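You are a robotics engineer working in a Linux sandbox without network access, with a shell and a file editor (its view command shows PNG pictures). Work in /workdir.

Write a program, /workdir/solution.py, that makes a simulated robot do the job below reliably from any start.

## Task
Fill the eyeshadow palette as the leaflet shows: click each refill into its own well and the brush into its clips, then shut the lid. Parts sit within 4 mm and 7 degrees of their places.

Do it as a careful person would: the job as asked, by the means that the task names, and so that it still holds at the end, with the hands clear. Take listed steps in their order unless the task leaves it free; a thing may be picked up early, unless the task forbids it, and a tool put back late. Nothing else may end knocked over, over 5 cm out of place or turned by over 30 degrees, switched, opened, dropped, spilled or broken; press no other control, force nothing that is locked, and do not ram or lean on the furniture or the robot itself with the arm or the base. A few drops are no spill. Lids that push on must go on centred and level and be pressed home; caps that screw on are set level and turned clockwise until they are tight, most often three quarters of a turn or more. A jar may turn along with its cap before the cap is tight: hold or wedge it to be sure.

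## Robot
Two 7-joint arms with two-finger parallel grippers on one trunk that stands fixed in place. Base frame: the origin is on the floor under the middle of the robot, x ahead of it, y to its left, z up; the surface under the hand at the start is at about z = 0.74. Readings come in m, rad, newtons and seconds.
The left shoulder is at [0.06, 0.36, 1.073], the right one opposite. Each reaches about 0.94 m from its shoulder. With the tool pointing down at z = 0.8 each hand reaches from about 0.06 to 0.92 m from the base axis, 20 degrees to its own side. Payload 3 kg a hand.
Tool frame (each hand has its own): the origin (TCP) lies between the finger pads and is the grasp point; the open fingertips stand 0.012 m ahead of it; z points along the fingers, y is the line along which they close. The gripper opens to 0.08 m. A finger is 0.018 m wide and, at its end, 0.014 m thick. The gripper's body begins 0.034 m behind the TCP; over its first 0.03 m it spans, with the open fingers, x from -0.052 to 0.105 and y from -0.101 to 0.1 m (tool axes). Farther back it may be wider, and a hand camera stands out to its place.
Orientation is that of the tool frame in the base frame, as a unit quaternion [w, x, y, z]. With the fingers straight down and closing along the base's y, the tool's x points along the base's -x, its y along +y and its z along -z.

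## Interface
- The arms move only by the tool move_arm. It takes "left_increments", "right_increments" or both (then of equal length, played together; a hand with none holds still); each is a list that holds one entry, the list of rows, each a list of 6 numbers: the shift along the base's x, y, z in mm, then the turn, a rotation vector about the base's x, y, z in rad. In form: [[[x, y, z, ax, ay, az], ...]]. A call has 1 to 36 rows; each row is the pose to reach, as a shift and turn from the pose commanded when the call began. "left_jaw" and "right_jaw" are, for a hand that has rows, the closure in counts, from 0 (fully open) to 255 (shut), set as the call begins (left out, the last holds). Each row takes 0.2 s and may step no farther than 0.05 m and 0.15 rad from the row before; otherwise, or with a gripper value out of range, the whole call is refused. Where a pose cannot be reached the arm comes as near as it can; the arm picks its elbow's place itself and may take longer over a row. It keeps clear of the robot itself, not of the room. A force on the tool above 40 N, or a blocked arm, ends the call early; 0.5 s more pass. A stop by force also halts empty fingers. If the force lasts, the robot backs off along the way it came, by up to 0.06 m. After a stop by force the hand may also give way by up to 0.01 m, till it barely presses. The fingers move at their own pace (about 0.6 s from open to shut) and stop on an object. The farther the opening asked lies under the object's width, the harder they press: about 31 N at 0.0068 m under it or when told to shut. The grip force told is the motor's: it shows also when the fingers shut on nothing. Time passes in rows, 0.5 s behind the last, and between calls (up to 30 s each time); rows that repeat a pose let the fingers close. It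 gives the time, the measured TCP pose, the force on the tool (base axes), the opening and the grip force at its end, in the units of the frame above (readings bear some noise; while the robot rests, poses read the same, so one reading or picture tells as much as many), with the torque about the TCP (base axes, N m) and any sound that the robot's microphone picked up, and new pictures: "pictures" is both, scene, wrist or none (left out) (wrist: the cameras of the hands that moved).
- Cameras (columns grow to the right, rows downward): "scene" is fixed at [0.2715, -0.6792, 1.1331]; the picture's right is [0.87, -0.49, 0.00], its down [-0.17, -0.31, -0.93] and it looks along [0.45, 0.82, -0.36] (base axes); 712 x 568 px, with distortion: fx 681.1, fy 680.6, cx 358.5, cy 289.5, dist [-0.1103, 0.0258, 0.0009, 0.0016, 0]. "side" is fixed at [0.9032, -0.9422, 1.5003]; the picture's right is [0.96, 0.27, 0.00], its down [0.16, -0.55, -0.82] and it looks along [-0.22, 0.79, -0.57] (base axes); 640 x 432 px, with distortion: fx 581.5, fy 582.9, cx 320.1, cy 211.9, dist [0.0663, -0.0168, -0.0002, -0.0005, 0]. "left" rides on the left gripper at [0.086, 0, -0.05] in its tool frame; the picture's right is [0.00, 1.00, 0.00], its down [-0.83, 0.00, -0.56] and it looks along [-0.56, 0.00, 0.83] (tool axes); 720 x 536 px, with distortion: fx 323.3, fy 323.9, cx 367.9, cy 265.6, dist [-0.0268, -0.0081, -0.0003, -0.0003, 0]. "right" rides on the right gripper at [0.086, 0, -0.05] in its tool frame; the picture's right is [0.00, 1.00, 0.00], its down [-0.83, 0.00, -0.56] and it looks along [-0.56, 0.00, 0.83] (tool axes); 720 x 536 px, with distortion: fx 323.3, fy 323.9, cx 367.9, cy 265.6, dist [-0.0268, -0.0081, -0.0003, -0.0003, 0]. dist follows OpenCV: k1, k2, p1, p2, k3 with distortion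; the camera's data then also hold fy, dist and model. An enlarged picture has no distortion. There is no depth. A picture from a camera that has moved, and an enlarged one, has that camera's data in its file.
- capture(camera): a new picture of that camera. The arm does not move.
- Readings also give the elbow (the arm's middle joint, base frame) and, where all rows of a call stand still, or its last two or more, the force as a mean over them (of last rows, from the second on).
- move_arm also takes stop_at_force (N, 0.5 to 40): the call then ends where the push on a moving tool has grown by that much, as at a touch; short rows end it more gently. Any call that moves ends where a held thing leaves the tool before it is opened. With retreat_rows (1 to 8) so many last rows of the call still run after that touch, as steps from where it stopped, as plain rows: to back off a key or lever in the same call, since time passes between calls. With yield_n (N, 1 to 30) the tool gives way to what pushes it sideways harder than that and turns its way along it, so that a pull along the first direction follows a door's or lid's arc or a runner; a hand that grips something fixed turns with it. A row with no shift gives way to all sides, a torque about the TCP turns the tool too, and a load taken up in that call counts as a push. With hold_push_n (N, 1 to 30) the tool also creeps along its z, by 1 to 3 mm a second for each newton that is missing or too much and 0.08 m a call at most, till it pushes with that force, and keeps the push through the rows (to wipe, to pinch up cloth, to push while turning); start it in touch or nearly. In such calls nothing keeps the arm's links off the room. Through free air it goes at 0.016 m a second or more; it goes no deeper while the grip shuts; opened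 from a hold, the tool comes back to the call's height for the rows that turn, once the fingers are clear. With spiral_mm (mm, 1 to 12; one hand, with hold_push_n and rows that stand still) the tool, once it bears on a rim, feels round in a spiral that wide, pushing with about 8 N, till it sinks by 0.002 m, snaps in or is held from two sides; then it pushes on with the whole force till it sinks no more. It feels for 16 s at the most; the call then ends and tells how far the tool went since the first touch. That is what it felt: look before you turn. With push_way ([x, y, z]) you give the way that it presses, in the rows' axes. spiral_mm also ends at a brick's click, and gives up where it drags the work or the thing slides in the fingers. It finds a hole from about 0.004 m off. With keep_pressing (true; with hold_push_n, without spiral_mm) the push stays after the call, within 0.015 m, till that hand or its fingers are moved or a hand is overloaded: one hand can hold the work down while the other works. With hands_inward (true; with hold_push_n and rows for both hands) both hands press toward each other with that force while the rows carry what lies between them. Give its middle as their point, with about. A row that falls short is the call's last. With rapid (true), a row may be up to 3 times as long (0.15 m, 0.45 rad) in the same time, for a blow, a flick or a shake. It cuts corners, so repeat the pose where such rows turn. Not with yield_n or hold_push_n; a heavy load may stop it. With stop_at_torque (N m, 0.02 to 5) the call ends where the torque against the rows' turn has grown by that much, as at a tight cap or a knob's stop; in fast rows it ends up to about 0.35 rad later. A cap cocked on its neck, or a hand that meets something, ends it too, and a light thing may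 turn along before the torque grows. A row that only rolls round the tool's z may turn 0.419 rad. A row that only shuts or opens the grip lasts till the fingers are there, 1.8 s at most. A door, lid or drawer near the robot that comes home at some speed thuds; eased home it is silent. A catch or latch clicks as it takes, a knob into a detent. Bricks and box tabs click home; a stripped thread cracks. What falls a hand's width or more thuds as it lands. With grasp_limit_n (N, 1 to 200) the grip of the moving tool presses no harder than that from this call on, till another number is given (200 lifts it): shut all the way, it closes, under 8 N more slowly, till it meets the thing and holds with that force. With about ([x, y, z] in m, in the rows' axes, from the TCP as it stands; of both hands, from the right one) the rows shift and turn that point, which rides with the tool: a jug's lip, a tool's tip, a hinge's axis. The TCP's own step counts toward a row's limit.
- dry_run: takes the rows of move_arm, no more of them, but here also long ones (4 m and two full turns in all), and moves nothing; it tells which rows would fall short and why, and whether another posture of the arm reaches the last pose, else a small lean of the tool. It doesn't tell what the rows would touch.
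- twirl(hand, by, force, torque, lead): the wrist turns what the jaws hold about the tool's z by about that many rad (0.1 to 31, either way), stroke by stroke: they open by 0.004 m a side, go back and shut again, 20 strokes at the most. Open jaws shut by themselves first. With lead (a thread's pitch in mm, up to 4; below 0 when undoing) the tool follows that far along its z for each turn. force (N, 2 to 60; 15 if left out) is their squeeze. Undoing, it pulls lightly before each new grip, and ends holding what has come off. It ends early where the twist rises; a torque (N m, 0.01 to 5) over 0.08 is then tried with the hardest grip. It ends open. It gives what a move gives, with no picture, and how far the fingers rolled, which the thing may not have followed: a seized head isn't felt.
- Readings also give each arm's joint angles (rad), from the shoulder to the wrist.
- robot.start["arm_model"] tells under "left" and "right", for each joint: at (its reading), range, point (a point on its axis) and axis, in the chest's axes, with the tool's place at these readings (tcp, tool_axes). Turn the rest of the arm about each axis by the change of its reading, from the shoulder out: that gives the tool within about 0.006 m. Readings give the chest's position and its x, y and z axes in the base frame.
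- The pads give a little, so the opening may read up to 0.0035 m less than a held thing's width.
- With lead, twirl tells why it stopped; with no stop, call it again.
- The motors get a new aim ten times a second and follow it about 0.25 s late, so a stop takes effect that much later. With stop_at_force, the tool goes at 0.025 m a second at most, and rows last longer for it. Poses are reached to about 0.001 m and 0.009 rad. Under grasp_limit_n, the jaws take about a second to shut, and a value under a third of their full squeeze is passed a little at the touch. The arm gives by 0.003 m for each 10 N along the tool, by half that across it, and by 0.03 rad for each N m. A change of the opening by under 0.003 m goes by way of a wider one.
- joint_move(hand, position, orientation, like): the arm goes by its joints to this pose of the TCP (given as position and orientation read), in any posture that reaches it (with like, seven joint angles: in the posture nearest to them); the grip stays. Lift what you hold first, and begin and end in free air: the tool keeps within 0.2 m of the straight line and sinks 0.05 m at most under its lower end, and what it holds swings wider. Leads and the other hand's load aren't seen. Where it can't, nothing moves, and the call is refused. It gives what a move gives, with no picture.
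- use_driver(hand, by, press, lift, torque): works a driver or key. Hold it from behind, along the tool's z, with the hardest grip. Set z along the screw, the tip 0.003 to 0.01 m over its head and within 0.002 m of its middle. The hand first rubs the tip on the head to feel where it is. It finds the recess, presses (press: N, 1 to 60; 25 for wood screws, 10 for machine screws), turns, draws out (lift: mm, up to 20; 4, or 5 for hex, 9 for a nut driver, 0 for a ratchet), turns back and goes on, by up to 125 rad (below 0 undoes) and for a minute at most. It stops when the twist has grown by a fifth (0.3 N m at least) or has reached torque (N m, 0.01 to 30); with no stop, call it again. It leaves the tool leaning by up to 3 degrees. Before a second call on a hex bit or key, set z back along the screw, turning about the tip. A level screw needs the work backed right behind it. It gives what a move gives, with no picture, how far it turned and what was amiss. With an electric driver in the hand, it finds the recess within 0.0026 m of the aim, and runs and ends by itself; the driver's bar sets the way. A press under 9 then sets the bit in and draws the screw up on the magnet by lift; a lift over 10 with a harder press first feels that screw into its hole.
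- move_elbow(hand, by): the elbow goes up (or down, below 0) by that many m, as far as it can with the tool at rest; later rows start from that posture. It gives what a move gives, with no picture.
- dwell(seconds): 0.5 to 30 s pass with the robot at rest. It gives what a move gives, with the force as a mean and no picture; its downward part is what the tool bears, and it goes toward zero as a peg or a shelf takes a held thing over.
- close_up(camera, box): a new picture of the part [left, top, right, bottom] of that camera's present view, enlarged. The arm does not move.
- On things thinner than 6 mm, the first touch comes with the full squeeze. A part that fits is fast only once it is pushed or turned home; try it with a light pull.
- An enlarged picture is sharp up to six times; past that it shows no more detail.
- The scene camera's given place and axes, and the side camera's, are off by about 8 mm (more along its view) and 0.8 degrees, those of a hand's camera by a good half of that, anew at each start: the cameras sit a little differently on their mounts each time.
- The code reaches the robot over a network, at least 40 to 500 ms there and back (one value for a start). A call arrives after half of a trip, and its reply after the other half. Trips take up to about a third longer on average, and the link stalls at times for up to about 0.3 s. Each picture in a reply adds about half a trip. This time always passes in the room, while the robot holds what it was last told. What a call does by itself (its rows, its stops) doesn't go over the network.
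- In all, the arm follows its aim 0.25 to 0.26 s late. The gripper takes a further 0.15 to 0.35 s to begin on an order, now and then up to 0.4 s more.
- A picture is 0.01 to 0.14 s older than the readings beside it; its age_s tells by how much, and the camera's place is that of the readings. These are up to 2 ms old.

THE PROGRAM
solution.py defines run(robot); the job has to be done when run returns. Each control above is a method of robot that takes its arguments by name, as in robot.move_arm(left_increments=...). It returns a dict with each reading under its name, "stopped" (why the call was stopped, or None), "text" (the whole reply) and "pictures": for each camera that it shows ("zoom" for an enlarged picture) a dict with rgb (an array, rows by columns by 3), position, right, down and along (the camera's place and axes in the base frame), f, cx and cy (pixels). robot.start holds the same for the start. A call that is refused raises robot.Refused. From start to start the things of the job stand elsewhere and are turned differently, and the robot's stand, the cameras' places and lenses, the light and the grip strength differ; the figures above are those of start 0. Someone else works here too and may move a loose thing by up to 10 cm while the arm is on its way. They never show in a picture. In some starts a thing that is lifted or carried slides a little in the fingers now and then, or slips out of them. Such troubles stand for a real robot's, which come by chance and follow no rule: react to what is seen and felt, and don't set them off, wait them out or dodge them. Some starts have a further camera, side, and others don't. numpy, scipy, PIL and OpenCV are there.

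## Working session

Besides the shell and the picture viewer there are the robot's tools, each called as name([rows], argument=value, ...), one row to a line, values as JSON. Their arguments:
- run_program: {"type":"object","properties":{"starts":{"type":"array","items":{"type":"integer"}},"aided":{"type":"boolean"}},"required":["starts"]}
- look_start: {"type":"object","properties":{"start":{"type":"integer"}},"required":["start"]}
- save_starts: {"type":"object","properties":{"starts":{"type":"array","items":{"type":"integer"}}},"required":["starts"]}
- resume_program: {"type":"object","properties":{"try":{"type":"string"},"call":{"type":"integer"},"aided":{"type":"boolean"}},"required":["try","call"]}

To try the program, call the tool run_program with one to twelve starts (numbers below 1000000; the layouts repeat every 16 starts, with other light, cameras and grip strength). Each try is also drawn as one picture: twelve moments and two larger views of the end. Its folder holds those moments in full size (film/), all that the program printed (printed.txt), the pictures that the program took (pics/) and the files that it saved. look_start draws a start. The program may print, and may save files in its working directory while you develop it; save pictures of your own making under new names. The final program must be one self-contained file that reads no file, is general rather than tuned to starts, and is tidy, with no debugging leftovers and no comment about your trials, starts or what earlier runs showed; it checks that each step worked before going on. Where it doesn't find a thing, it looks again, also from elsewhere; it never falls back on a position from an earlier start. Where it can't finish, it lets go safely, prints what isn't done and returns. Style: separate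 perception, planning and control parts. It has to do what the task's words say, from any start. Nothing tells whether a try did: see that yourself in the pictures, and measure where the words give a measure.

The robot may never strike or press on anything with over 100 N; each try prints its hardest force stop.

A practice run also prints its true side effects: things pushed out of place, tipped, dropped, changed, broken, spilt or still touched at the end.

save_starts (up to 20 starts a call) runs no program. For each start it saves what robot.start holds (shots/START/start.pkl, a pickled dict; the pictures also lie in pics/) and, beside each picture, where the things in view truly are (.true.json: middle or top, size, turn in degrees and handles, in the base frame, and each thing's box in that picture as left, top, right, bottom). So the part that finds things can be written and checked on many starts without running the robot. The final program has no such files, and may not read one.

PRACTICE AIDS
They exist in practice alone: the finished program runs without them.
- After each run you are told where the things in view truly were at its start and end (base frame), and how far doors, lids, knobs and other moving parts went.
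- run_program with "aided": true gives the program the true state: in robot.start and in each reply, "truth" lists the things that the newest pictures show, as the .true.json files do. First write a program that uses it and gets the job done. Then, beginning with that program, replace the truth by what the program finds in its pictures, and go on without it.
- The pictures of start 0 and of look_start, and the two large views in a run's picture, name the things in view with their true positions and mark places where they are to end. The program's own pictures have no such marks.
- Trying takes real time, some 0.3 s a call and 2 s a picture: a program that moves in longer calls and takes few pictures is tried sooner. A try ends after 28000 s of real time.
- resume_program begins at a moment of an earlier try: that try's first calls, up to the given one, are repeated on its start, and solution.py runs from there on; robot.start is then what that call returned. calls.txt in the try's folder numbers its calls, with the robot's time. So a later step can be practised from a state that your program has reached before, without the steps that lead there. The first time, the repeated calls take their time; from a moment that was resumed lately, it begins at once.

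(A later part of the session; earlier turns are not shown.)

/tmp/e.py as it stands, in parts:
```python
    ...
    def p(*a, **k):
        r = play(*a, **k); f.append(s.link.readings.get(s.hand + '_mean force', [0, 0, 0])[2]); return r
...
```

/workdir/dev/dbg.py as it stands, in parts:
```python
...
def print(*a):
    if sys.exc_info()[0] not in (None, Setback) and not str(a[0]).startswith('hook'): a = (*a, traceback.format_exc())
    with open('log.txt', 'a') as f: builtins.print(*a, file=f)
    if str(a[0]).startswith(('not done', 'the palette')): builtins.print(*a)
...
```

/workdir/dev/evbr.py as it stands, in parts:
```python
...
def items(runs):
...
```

View /workdir/runs/039_start125/film.png

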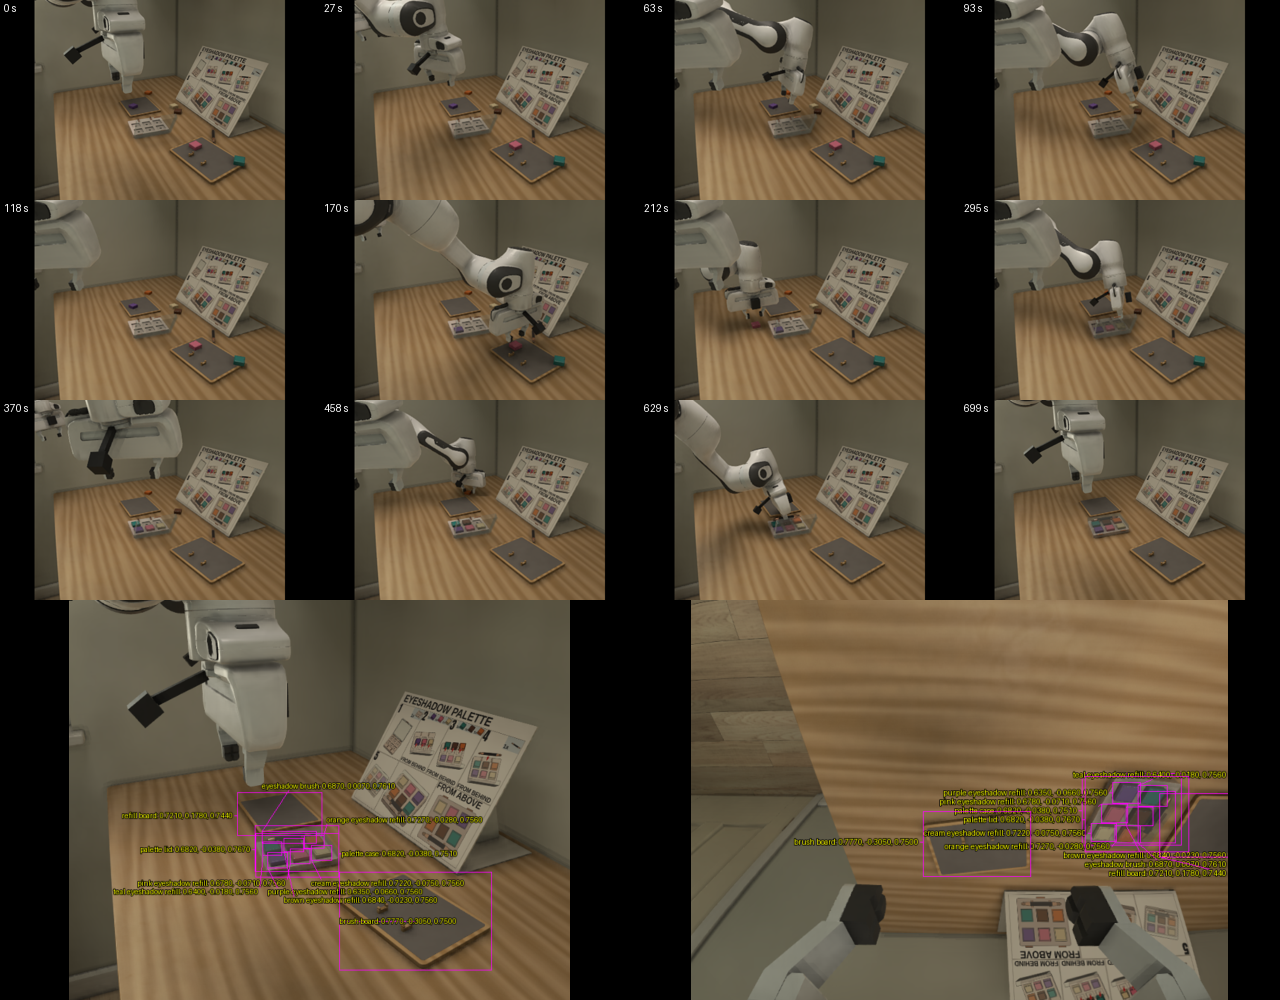

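run_program(starts=[128,129,130,131,132,133,134,135])

```text
start 128: the program ran to its end; ended at 505 s after 269 calls; force stops 0; side effects: none; picture: runs/040_start128/film.png
truly, at the start (base frame, m): palette case middle [0.621, -0.036, 0.751], turned 126.0 degrees; cream eyeshadow refill middle [0.626, 0.088, 0.747], turned -5.0 degrees; pink eyeshadow refill middle [0.807, -0.014, 0.747], turned 12.0 degrees; purple eyeshadow refill middle [0.782, 0.054, 0.747], turned -84.0 degrees; orange eyeshadow refill middle [0.757, 0.114, 0.747], turned -42.0 degrees; brown eyeshadow refill middle [0.731, 0.217, 0.752], turned -86.0 degrees; teal eyeshadow refill middle [0.745, -0.242, 0.756], turned -48.0 degrees; eyeshadow brush middle [0.673, -0.238, 0.754], turned -46.0 degrees; refill board middle [0.637, 0.234, 0.744], turned -119.0 degrees; palette lid middle [0.534, -0.1, 0.797], turned to 125.0 degrees (shut 0.0, open 125.0); brush board middle [0.67, -0.301, 0.75], turned -119.0 degrees
truly, at the end (base frame, m): palette case middle [0.621, -0.036, 0.751], turned 126.0 degrees; cream eyeshadow refill middle [0.62, -0.091, 0.756], turned 125.0 degrees; pink eyeshadow refill middle [0.594, -0.056, 0.756], turned -144.0 degrees; purple eyeshadow refill middle [0.569, -0.02, 0.756], turned 126.0 degrees; orange eyeshadow refill middle [0.659, -0.063, 0.756], turned -54.0 degrees; brown eyeshadow refill middle [0.633, -0.027, 0.756], turned -54.0 degrees; teal eyeshadow refill middle [0.607, 0.008, 0.756], turned 36.0 degrees; eyeshadow brush middle [0.657, -0.01, 0.761], turned -54.0 degrees; refill board middle [0.637, 0.234, 0.744], turned -119.0 degrees; palette lid middle [0.621, -0.036, 0.767], turned to -0.0 degrees (shut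 0.0, open 125.0); brush board middle [0.67, -0.301, 0.75], turned -119.0 degrees
truly, parts that move: palette lid turns from 0 (shut) to 125 (open) degrees: 125 at the start, -0 to 125 on the way, -0 at the end
done: finding the things
done: putting in the purple
done: putting in the pink
done: putting in the cream
done: putting in the teal
done: putting in the brown
done: putting in the orange
done: putting in the brush
done: shutting the lid
the palette is filled and shut

start 129: the program ran to its end; ended at 512 s after 276 calls; force stops 0; side effects: none; picture: runs/040_start129/film.png
truly, at the start (base frame, m): palette case middle [0.649, -0.025, 0.751], turned -90.0 degrees; cream eyeshadow refill middle [0.491, 0.053, 0.747], turned -9.0 degrees; pink eyeshadow refill middle [0.749, -0.155, 0.756], turned 42.0 degrees; purple eyeshadow refill middle [0.589, 0.224, 0.753], turned -6.0 degrees; orange eyeshadow refill middle [0.781, 0.357, 0.747], turned -99.0 degrees; brown eyeshadow refill middle [0.676, 0.388, 0.747], turned -176.0 degrees; teal eyeshadow refill middle [0.7, -0.274, 0.756], turned -63.0 degrees; eyeshadow brush middle [0.541, -0.209, 0.745], turned -49.0 degrees; refill board middle [0.673, 0.255, 0.744], turned -90.0 degrees; brush board middle [0.691, -0.219, 0.75], turned -92.0 degrees; palette lid middle [0.756, -0.025, 0.797], turned to 125.0 degrees (shut 0.0, open 125.0); palette leaflet middle [0.893, -0.029, 0.873], turned -87.0 degrees
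truly, at the end (base frame, m): palette case middle [0.649, -0.025, 0.751], turned -90.0 degrees; cream eyeshadow refill middle [0.682, 0.019, 0.756], turned 0.0 degrees; pink eyeshadow refill middle [0.682, -0.025, 0.756], turned 0.0 degrees; purple eyeshadow refill middle [0.682, -0.069, 0.756], turned 0.0 degrees; orange eyeshadow refill middle [0.634, 0.019, 0.756], turned -90.0 degrees; brown eyeshadow refill middle [0.634, -0.025, 0.756], turned 180.0 degrees; teal eyeshadow refill middle [0.634, -0.069, 0.756], turned -90.0 degrees; eyeshadow brush middle [0.604, -0.025, 0.761], turned -90.0 degrees; refill board middle [0.673, 0.255, 0.744], turned -90.0 degrees; brush board middle [0.691, -0.219, 0.75], turned -92.0 degrees; palette lid middle [0.649, -0.025, 0.767], turned to -0.0 degrees (shut 0.0, open 125.0); palette leaflet middle [0.893, -0.029, 0.873], turned -87.0 degrees
truly, parts that move: palette lid turns from 0 (shut) to 125 (open) degrees: 125 at the start, -0 to 125 on the way, -0 at the end
done: finding the things
done: putting in the purple
done: putting in the pink
done: putting in the cream
done: putting in the teal
setback: the left arm was stopped: stopped in row 16 (left hand): the held thing left the tool; the commanded pose is now the measured one
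done: putting in the brown
setback: the fingers missed the orange
done: putting in the orange
done: putting in the brush
done: shutting the lid
the palette is filled and shut

start 130: the program ran to its end; ended at 724 s after 376 calls; force stops 0; side effects: none; picture: runs/040_start130/film.png
truly, at the start (base frame, m): palette case middle [0.565, 0.132, 0.751], turned -42.0 degrees; cream eyeshadow refill middle [0.734, 0.131, 0.747], turned -56.0 degrees; pink eyeshadow refill middle [0.718, 0.046, 0.747], turned -42.0 degrees; purple eyeshadow refill middle [0.592, 0.361, 0.752], turned 91.0 degrees; orange eyeshadow refill middle [0.668, 0.433, 0.756], turned 2.0 degrees; brown eyeshadow refill middle [0.581, 0.435, 0.752], turned 103.0 degrees; teal eyeshadow refill middle [0.751, -0.205, 0.756], turned -26.0 degrees; eyeshadow brush middle [0.553, -0.12, 0.745], turned -125.0 degrees; palette lid middle [0.637, 0.212, 0.797], turned to 125.0 degrees (shut 0.0, open 125.0); brush board middle [0.707, -0.111, 0.75], turned -95.0 degrees; refill board middle [0.679, 0.391, 0.744], turned -79.0 degrees; palette leaflet middle [0.91, 0.104, 0.873], turned -88.0 degrees
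truly, at the end (base frame, m): palette case middle [0.564, 0.132, 0.751], turned -42.0 degrees; cream eyeshadow refill middle [0.554, 0.186, 0.756], turned -42.0 degrees; pink eyeshadow refill middle [0.586, 0.157, 0.756], turned -42.0 degrees; purple eyeshadow refill middle [0.619, 0.127, 0.756], turned -132.0 degrees; orange eyeshadow refill middle [0.522, 0.151, 0.756], turned -42.0 degrees; brown eyeshadow refill middle [0.554, 0.121, 0.756], turned 137.0 degrees; teal eyeshadow refill middle [0.587, 0.092, 0.756], turned -42.0 degrees; eyeshadow brush middle [0.534, 0.099, 0.761], turned -42.0 degrees; brush board middle [0.707, -0.111, 0.75], turned -95.0 degrees; palette lid middle [0.564, 0.132, 0.767], turned to -0.0 degrees (shut 0.0, open 125.0); refill board middle [0.679, 0.391, 0.744], turned -79.0 degrees; palette leaflet middle [0.91, 0.104, 0.873], turned -88.0 degrees
truly, parts that move: palette lid turns from 0 (shut) to 125 (open) degrees: 125 at the start, -0 to 125 on the way, -0 at the end
done: finding the things
done: putting in the purple
done: putting in the pink
setback: the cream is no longer where it was
setback: the cream is not seen between the fingers
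done: putting in the cream
done: putting in the teal
done: putting in the brown
done: putting in the orange
done: putting in the brush
done: shutting the lid
the palette is filled and shut

start 131: the program ran to its end; ended at 748 s after 363 calls; force stops 0; side effects: none; picture: runs/040_start131/film.png
truly, at the start (base frame, m): palette case middle [0.603, 0.156, 0.751], turned -91.0 degrees; cream eyeshadow refill middle [0.568, 0.272, 0.747], turned 159.0 degrees; pink eyeshadow refill middle [0.826, -0.161, 0.747], turned -101.0 degrees; purple eyeshadow refill middle [0.657, 0.537, 0.747], turned -17.0 degrees; orange eyeshadow refill middle [0.657, 0.28, 0.747], turned -116.0 degrees; brown eyeshadow refill middle [0.913, 0.4, 0.747], turned -93.0 degrees; teal eyeshadow refill middle [0.664, -0.057, 0.756], turned -88.0 degrees; eyeshadow brush middle [0.73, 0.074, 0.745], turned 178.0 degrees; palette lid middle [0.711, 0.154, 0.797], turned to 125.0 degrees (shut 0.0, open 125.0); refill board middle [0.673, 0.405, 0.744], turned -90.0 degrees; brush board middle [0.661, -0.044, 0.75], turned -99.0 degrees; palette leaflet middle [0.914, 0.144, 0.873], turned -90.0 degrees
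truly, at the end (base frame, m): palette case middle [0.605, 0.155, 0.751], turned -92.0 degrees; cream eyeshadow refill middle [0.639, 0.198, 0.756], turned 179.0 degrees; pink eyeshadow refill middle [0.638, 0.154, 0.756], turned 178.0 degrees; purple eyeshadow refill middle [0.637, 0.11, 0.756], turned -92.0 degrees; orange eyeshadow refill middle [0.591, 0.2, 0.756], turned -92.0 degrees; brown eyeshadow refill middle [0.59, 0.156, 0.756], turned -92.0 degrees; teal eyeshadow refill middle [0.589, 0.112, 0.756], turned -92.0 degrees; eyeshadow brush middle [0.56, 0.156, 0.761], turned -92.0 degrees; palette lid middle [0.605, 0.155, 0.767], turned to -0.0 degrees (shut 0.0, open 125.0); refill board middle [0.673, 0.405, 0.744], turned -90.0 degrees; brush board middle [0.661, -0.044, 0.75], turned -99.0 degrees; palette leaflet middle [0.914, 0.144, 0.873], turned -90.0 degrees
truly, parts that move: palette lid turns from 0 (shut) to 125 (open) degrees: 125 at the start, -0 to 125 on the way, -0 at the end
done: finding the things
done: putting in the purple
setback: the right arm was stopped: stopped in row 8 (right hand): the held thing left the tool; the commanded pose is now the measured one
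done: putting in the pink
done: putting in the cream
done: putting in the teal
done: putting in the brown
done: putting in the orange
done: putting in the brush
done: shutting the lid
the palette is filled and shut

start 132: the program ran to its end; ended at 532 s after 288 calls; force stops 0; side effects: none; picture: runs/040_start132/film.png
truly, at the start (base frame, m): palette case middle [0.679, 0.031, 0.751], turned 162.0 degrees; cream eyeshadow refill middle [0.773, 0.362, 0.752], turned 11.0 degrees; pink eyeshadow refill middle [0.55, -0.173, 0.747], turned -173.0 degrees; purple eyeshadow refill middle [0.511, 0.18, 0.747], turned -18.0 degrees; orange eyeshadow refill middle [0.516, 0.308, 0.747], turned -153.0 degrees; brown eyeshadow refill middle [0.648, 0.193, 0.756], turned -120.0 degrees; teal eyeshadow refill middle [0.73, -0.296, 0.756], turned 121.0 degrees; eyeshadow brush middle [0.772, -0.187, 0.745], turned 100.0 degrees; refill board middle [0.689, 0.251, 0.744], turned -94.0 degrees; palette lid middle [0.645, -0.071, 0.797], turned to 125.0 degrees (shut 0.0, open 125.0); brush board middle [0.674, -0.212, 0.75], turned -94.0 degrees; palette leaflet middle [0.911, 0.01, 0.873], turned -90.0 degrees
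truly, at the end (base frame, m): palette case middle [0.679, 0.031, 0.751], turned 162.0 degrees; cream eyeshadow refill middle [0.71, -0.014, 0.756], turned -17.0 degrees; pink eyeshadow refill middle [0.668, 0.0, 0.756], turned 162.0 degrees; purple eyeshadow refill middle [0.627, 0.013, 0.756], turned -18.0 degrees; orange eyeshadow refill middle [0.725, 0.032, 0.756], turned -108.0 degrees; brown eyeshadow refill middle [0.683, 0.045, 0.756], turned -108.0 degrees; teal eyeshadow refill middle [0.642, 0.059, 0.756], turned 162.0 degrees; eyeshadow brush middle [0.693, 0.074, 0.761], turned -18.0 degrees; refill board middle [0.689, 0.251, 0.744], turned -94.0 degrees; palette lid middle [0.679, 0.031, 0.767], turned to -0.0 degrees (shut 0.0, open 125.0); brush board middle [0.674, -0.212, 0.75], turned -94.0 degrees; palette leaflet middle [0.911, 0.01, 0.873], turned -90.0 degrees
truly, parts that move: palette lid turns from 0 (shut) to 125 (open) degrees: 125 at the start, -0 to 125 on the way, -0 at the end; pink gift box right lid wing turns from 90 (shut) to 0 (open) degrees: 0 at the start, 0 to 0 on the way, 0 at the end; pink gift box lid turns from 90 (shut) to 0 (open) degrees: 0 at the start, 0 to 0 on the way, 0 at the end
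done: finding the things
done: putting in the purple
done: putting in the pink
done: putting in the cream
done: putting in the teal
done: putting in the brown
done: putting in the orange
done: putting in the brush
done: shutting the lid
the palette is filled and shut

start 133: the program ran to its end; ended at 636 s after 269 calls; force stops 0; side effects: none; picture: runs/040_start133/film.png
truly, at the start (base frame, m): palette case middle [0.661, -0.056, 0.751], turned -82.0 degrees; cream eyeshadow refill middle [0.695, 0.189, 0.756], turned -74.0 degrees; pink eyeshadow refill middle [0.544, -0.307, 0.747], turned 83.0 degrees; purple eyeshadow refill middle [0.639, 0.073, 0.747], turned -9.0 degrees; orange eyeshadow refill middle [0.683, 0.336, 0.747], turned 109.0 degrees; brown eyeshadow refill middle [0.601, 0.215, 0.747], turned 96.0 degrees; teal eyeshadow refill middle [0.688, -0.398, 0.747], turned -22.0 degrees; eyeshadow brush middle [0.725, -0.286, 0.754], turned 4.0 degrees; refill board middle [0.695, 0.211, 0.744], turned -87.0 degrees; brush board middle [0.663, -0.26, 0.75], turned -87.0 degrees; palette lid middle [0.768, -0.041, 0.797], turned to 125.0 degrees (shut 0.0, open 125.0); palette leaflet middle [0.9, 0.064, 0.873], turned -91.0 degrees
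truly, at the end (base frame, m): palette case middle [0.661, -0.057, 0.751], turned -82.0 degrees; cream eyeshadow refill middle [0.687, -0.009, 0.756], turned -82.0 degrees; pink eyeshadow refill middle [0.694, -0.052, 0.756], turned 98.0 degrees; purple eyeshadow refill middle [0.7, -0.096, 0.756], turned -82.0 degrees; orange eyeshadow refill middle [0.64, -0.016, 0.756], turned 98.0 degrees; brown eyeshadow refill middle [0.646, -0.059, 0.756], turned 98.0 degrees; teal eyeshadow refill middle [0.653, -0.103, 0.756], turned -82.0 degrees; eyeshadow brush middle [0.617, -0.064, 0.761], turned -82.0 degrees; refill board middle [0.695, 0.211, 0.744], turned -87.0 degrees; brush board middle [0.663, -0.26, 0.75], turned -87.0 degrees; palette lid middle [0.661, -0.057, 0.767], turned to -0.0 degrees (shut 0.0, open 125.0); palette leaflet middle [0.9, 0.064, 0.873], turned -91.0 degrees
truly, parts that move: palette lid turns from 0 (shut) to 125 (open) degrees: 125 at the start, -0 to 125 on the way, -0 at the end
done: finding the things
done: putting in the purple
done: putting in the pink
done: putting in the cream
done: putting in the teal
done: putting in the brown
done: putting in the orange
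done: putting in the brush
done: shutting the lid
the palette is filled and shut

start 134: the program ran to its end; ended at 537 s after 267 calls; force stops 0; side effects: none; picture: runs/040_start134/film.png
truly, at the start (base frame, m): palette case middle [0.626, 0.08, 0.751], turned 103.0 degrees; cream eyeshadow refill middle [0.732, 0.277, 0.756], turned -36.0 degrees; pink eyeshadow refill middle [0.635, -0.244, 0.756], turned -96.0 degrees; purple eyeshadow refill middle [0.74, 0.039, 0.747], turned 178.0 degrees; orange eyeshadow refill middle [0.7, 0.212, 0.756], turned -34.0 degrees; brown eyeshadow refill middle [0.615, 0.259, 0.756], turned 100.0 degrees; teal eyeshadow refill middle [0.735, -0.114, 0.747], turned 89.0 degrees; eyeshadow brush middle [0.714, -0.044, 0.745], turned 9.0 degrees; brush board middle [0.585, -0.198, 0.75], turned -72.0 degrees; palette lid middle [0.521, 0.056, 0.797], turned to 125.0 degrees (shut 0.0, open 125.0); refill board middle [0.672, 0.306, 0.744], turned -84.0 degrees; palette leaflet middle [0.918, 0.063, 0.873], turned -90.0 degrees
truly, at the end (base frame, m): palette case middle [0.626, 0.08, 0.751], turned 103.0 degrees; cream eyeshadow refill middle [0.604, 0.03, 0.756], turned -78.0 degrees; pink eyeshadow refill middle [0.594, 0.073, 0.756], turned -77.0 degrees; purple eyeshadow refill middle [0.584, 0.116, 0.756], turned -167.0 degrees; orange eyeshadow refill middle [0.65, 0.041, 0.756], turned -76.0 degrees; brown eyeshadow refill middle [0.641, 0.084, 0.756], turned 103.0 degrees; teal eyeshadow refill middle [0.631, 0.126, 0.756], turned 103.0 degrees; eyeshadow brush middle [0.67, 0.09, 0.761], turned -77.0 degrees; brush board middle [0.585, -0.198, 0.75], turned -72.0 degrees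; palette lid middle [0.626, 0.08, 0.767], turned to -0.0 degrees (shut 0.0, open 125.0); refill board middle [0.672, 0.306, 0.744], turned -84.0 degrees; palette leaflet middle [0.918, 0.063, 0.873], turned -90.0 degrees
truly, parts that move: palette lid turns from 0 (shut) to 125 (open) degrees: 125 at the start, -0 to 125 on the way, -0 at the end
done: finding the things
done: putting in the purple
done: putting in the pink
done: putting in the cream
done: putting in the teal
done: putting in the brown
done: putting in the orange
done: putting in the brush
done: shutting the lid
the palette is filled and shut

start 135: the program ran to its end; ended at 700 s after 349 calls; force stops 0; side effects: none; picture: runs/040_start135/film.png
truly, at the start (base frame, m): palette case middle [0.631, 0.095, 0.751], turned 15.0 degrees; cream eyeshadow refill middle [0.539, 0.235, 0.747], turned -56.0 degrees; pink eyeshadow refill middle [0.729, -0.233, 0.747], turned 43.0 degrees; purple eyeshadow refill middle [0.758, 0.177, 0.747], turned 81.0 degrees; orange eyeshadow refill middle [0.654, 0.322, 0.756], turned -109.0 degrees; brown eyeshadow refill middle [0.82, 0.348, 0.747], turned -126.0 degrees; teal eyeshadow refill middle [0.736, -0.036, 0.747], turned -161.0 degrees; eyeshadow brush middle [0.574, -0.211, 0.754], turned -161.0 degrees; brush board middle [0.579, -0.139, 0.75], turned -74.0 degrees; palette lid middle [0.603, 0.199, 0.797], turned to 125.0 degrees (shut 0.0, open 125.0); refill board middle [0.675, 0.342, 0.744], turned -90.0 degrees
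truly, at the end (base frame, m): palette case middle [0.63, 0.095, 0.751], turned 15.0 degrees; cream eyeshadow refill middle [0.579, 0.115, 0.756], turned 15.0 degrees; pink eyeshadow refill middle [0.621, 0.127, 0.756], turned 15.0 degrees; purple eyeshadow refill middle [0.664, 0.138, 0.756], turned -165.0 degrees; orange eyeshadow refill middle [0.591, 0.069, 0.756], turned -74.0 degrees; brown eyeshadow refill middle [0.634, 0.08, 0.756], turned -165.0 degrees; teal eyeshadow refill middle [0.676, 0.092, 0.756], turned -75.0 degrees; eyeshadow brush middle [0.642, 0.051, 0.761], turned -165.0 degrees; brush board middle [0.579, -0.139, 0.75], turned -74.0 degrees; palette lid middle [0.63, 0.095, 0.767], turned to -0.0 degrees (shut 0.0, open 125.0); refill board middle [0.675, 0.342, 0.744], turned -90.0 degrees
truly, parts that move: palette lid turns from 0 (shut) to 125 (open) degrees: 125 at the start, -0 to 125 on the way, -0 at the end
done: finding the things
done: putting in the purple
done: putting in the pink
done: putting in the cream
done: putting in the teal
done: putting in the brown
done: putting in the orange
setback: the brush is no longer where it was
done: putting in the brush
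done: shutting the lid
the palette is filled and shut
```

```bash
cd /workdir; cat > /tmp/final.py <<'E'
import numpy as np
# case x y yaw | cream pink purple orange brown teal brush (x y yaw), copied from the runs' true end positions
D={120:"680 78 99|655 29 10|648 72 -80|640 116 -80|702 37 99|695 80 -80|688 124 -80|725 85 -80",
121:"708 15 -92|743 59 -92|741 15 88|740 -29 179|695 60 -92|693 16 -2|692 -28 -2|663 17 88",
122:"631 -9 -89|663 36 -89|664 -8 91|664 -52 91|615 35 -179|616 -9 1|616 -53 91|586 -10 -89",
123:"547 43 168|584 2 -102|541 11 -101|497 20 168|594 49 78|551 58 -12|507 67 168|557 87 168",
124:"628 199 -159|680 184 111|639 168 -159|598 152 -159|663 229 21|622 213 111|581 197 21|611 241 21",
125:"682 -38 174|722 -75 174|678 -71 174|635 -66 -96|727 -28 84|684 -23 84|640 -18 -6|687 7 174",
126:"569 96 154|593 47 154|554 66 -116|514 86 -26|615 90 64|575 109 -26|536 129 154|588 136 -27",
127:"706 84 18|654 103 18|696 116 18|738 129 107|668 57 108|710 70 18|752 84 -162|719 42 18",
128:"621 -36 126|620 -91 125|594 -56 -144|569 -20 126|659 -63 -54|633 -27 -54|607 8 36|657 -10 -54",
129:"649 -25 -90|682 19 0|682 -25 0|682 -69 0|634 19 -90|634 -25 180|634 -69 -90|604 -25 -90",
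130:"564 132 -42|554 186 -42|586 157 -42|619 127 -132|522 151 -42|554 121 137|587 92 -42|534 99 -42",
131:"605 155 -92|639 198 179|638 154 178|637 110 -92|591 200 -92|590 156 -92|589 112 -92|560 156 -92",
132:"679 31 162|710 -14 -17|668 0 162|627 13 -18|725 32 -108|683 45 -108|642 59 162|693 74 -18",
133:"661 -57 -82|687 -9 -82|694 -52 98|700 -96 -82|640 -16 98|646 -59 98|653 -103 -82|617 -64 -82",
134:"626 80 103|604 30 -78|594 73 -77|584 116 -167|650 41 -76|641 84 103|631 126 103|670 90 -77",
135:"630 95 15|579 115 15|621 127 15|664 138 -165|591 69 -74|634 80 -165|676 92 -75|642 51 -165"}
S=np.array([(33,44),(33,0),(33,-44),(-15,44),(-15,0),(-15,-44),(-45,0)])
for s,t in D.items():
    a=np.array([[float(v) for v in p.split()] for p in t.split('|')]); c=a[0]; y=np.radians(c[2]+90)
    R=np.array([[np.cos(y),-np.sin(y)],[np.sin(y),np.cos(y)]])
    off=np.linalg.norm((a[1:,:2]-c[:2])@R-S,axis=1); per=np.array([90]*6+[180])
    print(s,'worst offset mm %.1f'%off.max(),'worst turn deg',np.abs((a[1:,2]-c[2]+per/2)%per-per/2).max())
E
python3 /tmp/final.py; cmp solution.py runs/040_start135/solution.py && cmp solution.py runs/039_start120/solution.py && echo same; grep -h -c setback runs/039*/printed.txt runs/040*/printed.txt | tr '\n' ' '
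```

```text
120 worst offset mm 1.0 worst turn deg 1.0
121 worst offset mm 1.3 worst turn deg 1.0
122 worst offset mm 0.9 worst turn deg 0.0
123 worst offset mm 1.0 worst turn deg 1.0
124 worst offset mm 0.9 worst turn deg 0.0
125 worst offset mm 0.6 worst turn deg 0.0
126 worst offset mm 1.1 worst turn deg 1.0
127 worst offset mm 1.2 worst turn deg 1.0
128 worst offset mm 0.7 worst turn deg 1.0
129 worst offset mm 0.0 worst turn deg 0.0
130 worst offset mm 1.0 worst turn deg 1.0
131 worst offset mm 0.7 worst turn deg 1.0
132 worst offset mm 0.9 worst turn deg 1.0
133 worst offset mm 0.9 worst turn deg 0.0
134 worst offset mm 0.7 worst turn deg 1.0
135 worst offset mm 0.6 worst turn deg 1.0
same
0 0 0 1 0 2 0 2 0 2 2 1 0 0 0 1 
```

View /workdir/runs/040_start130/film.png

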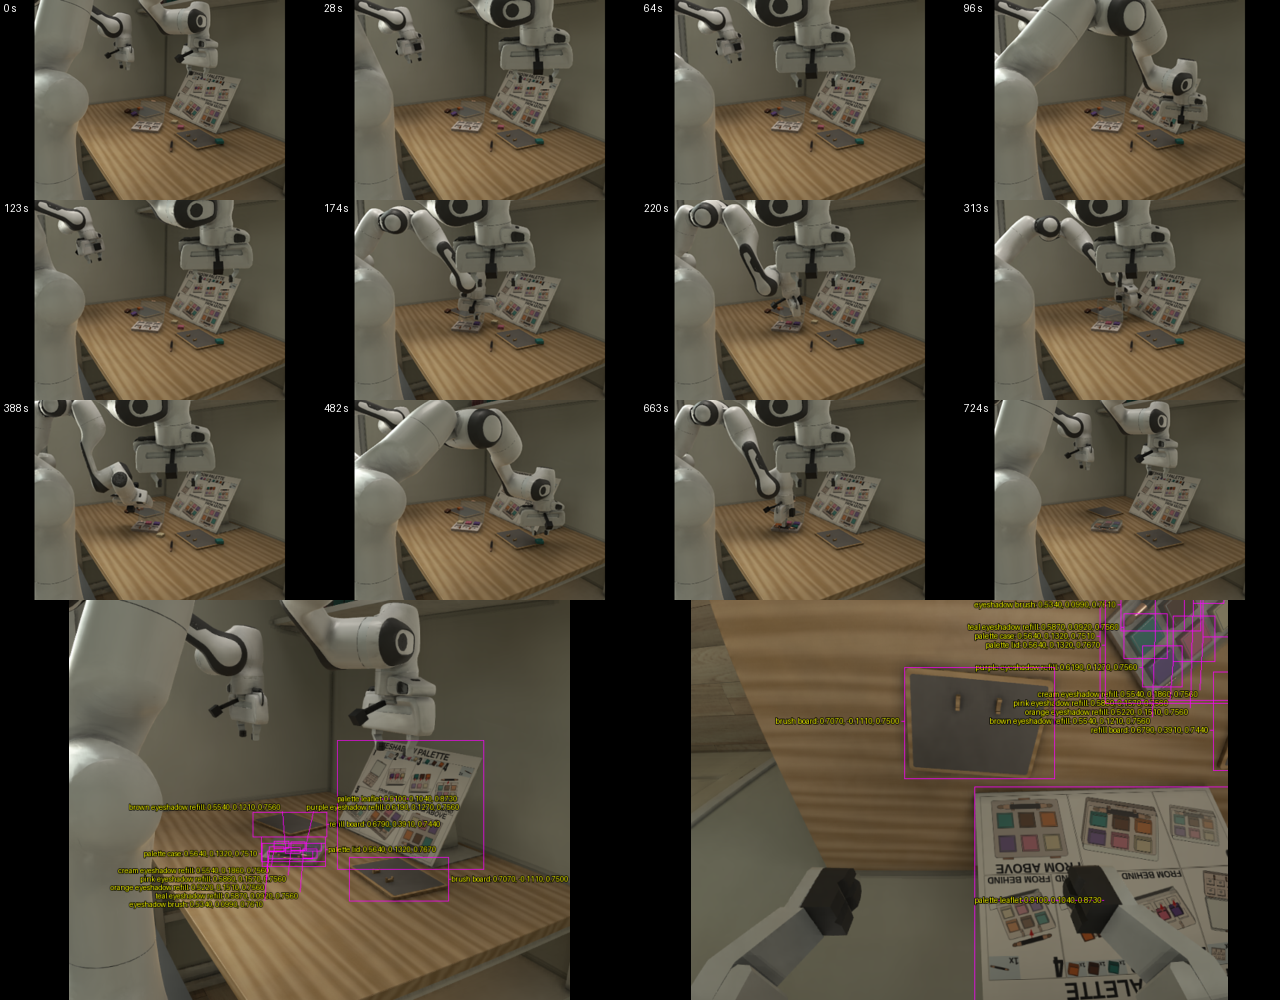

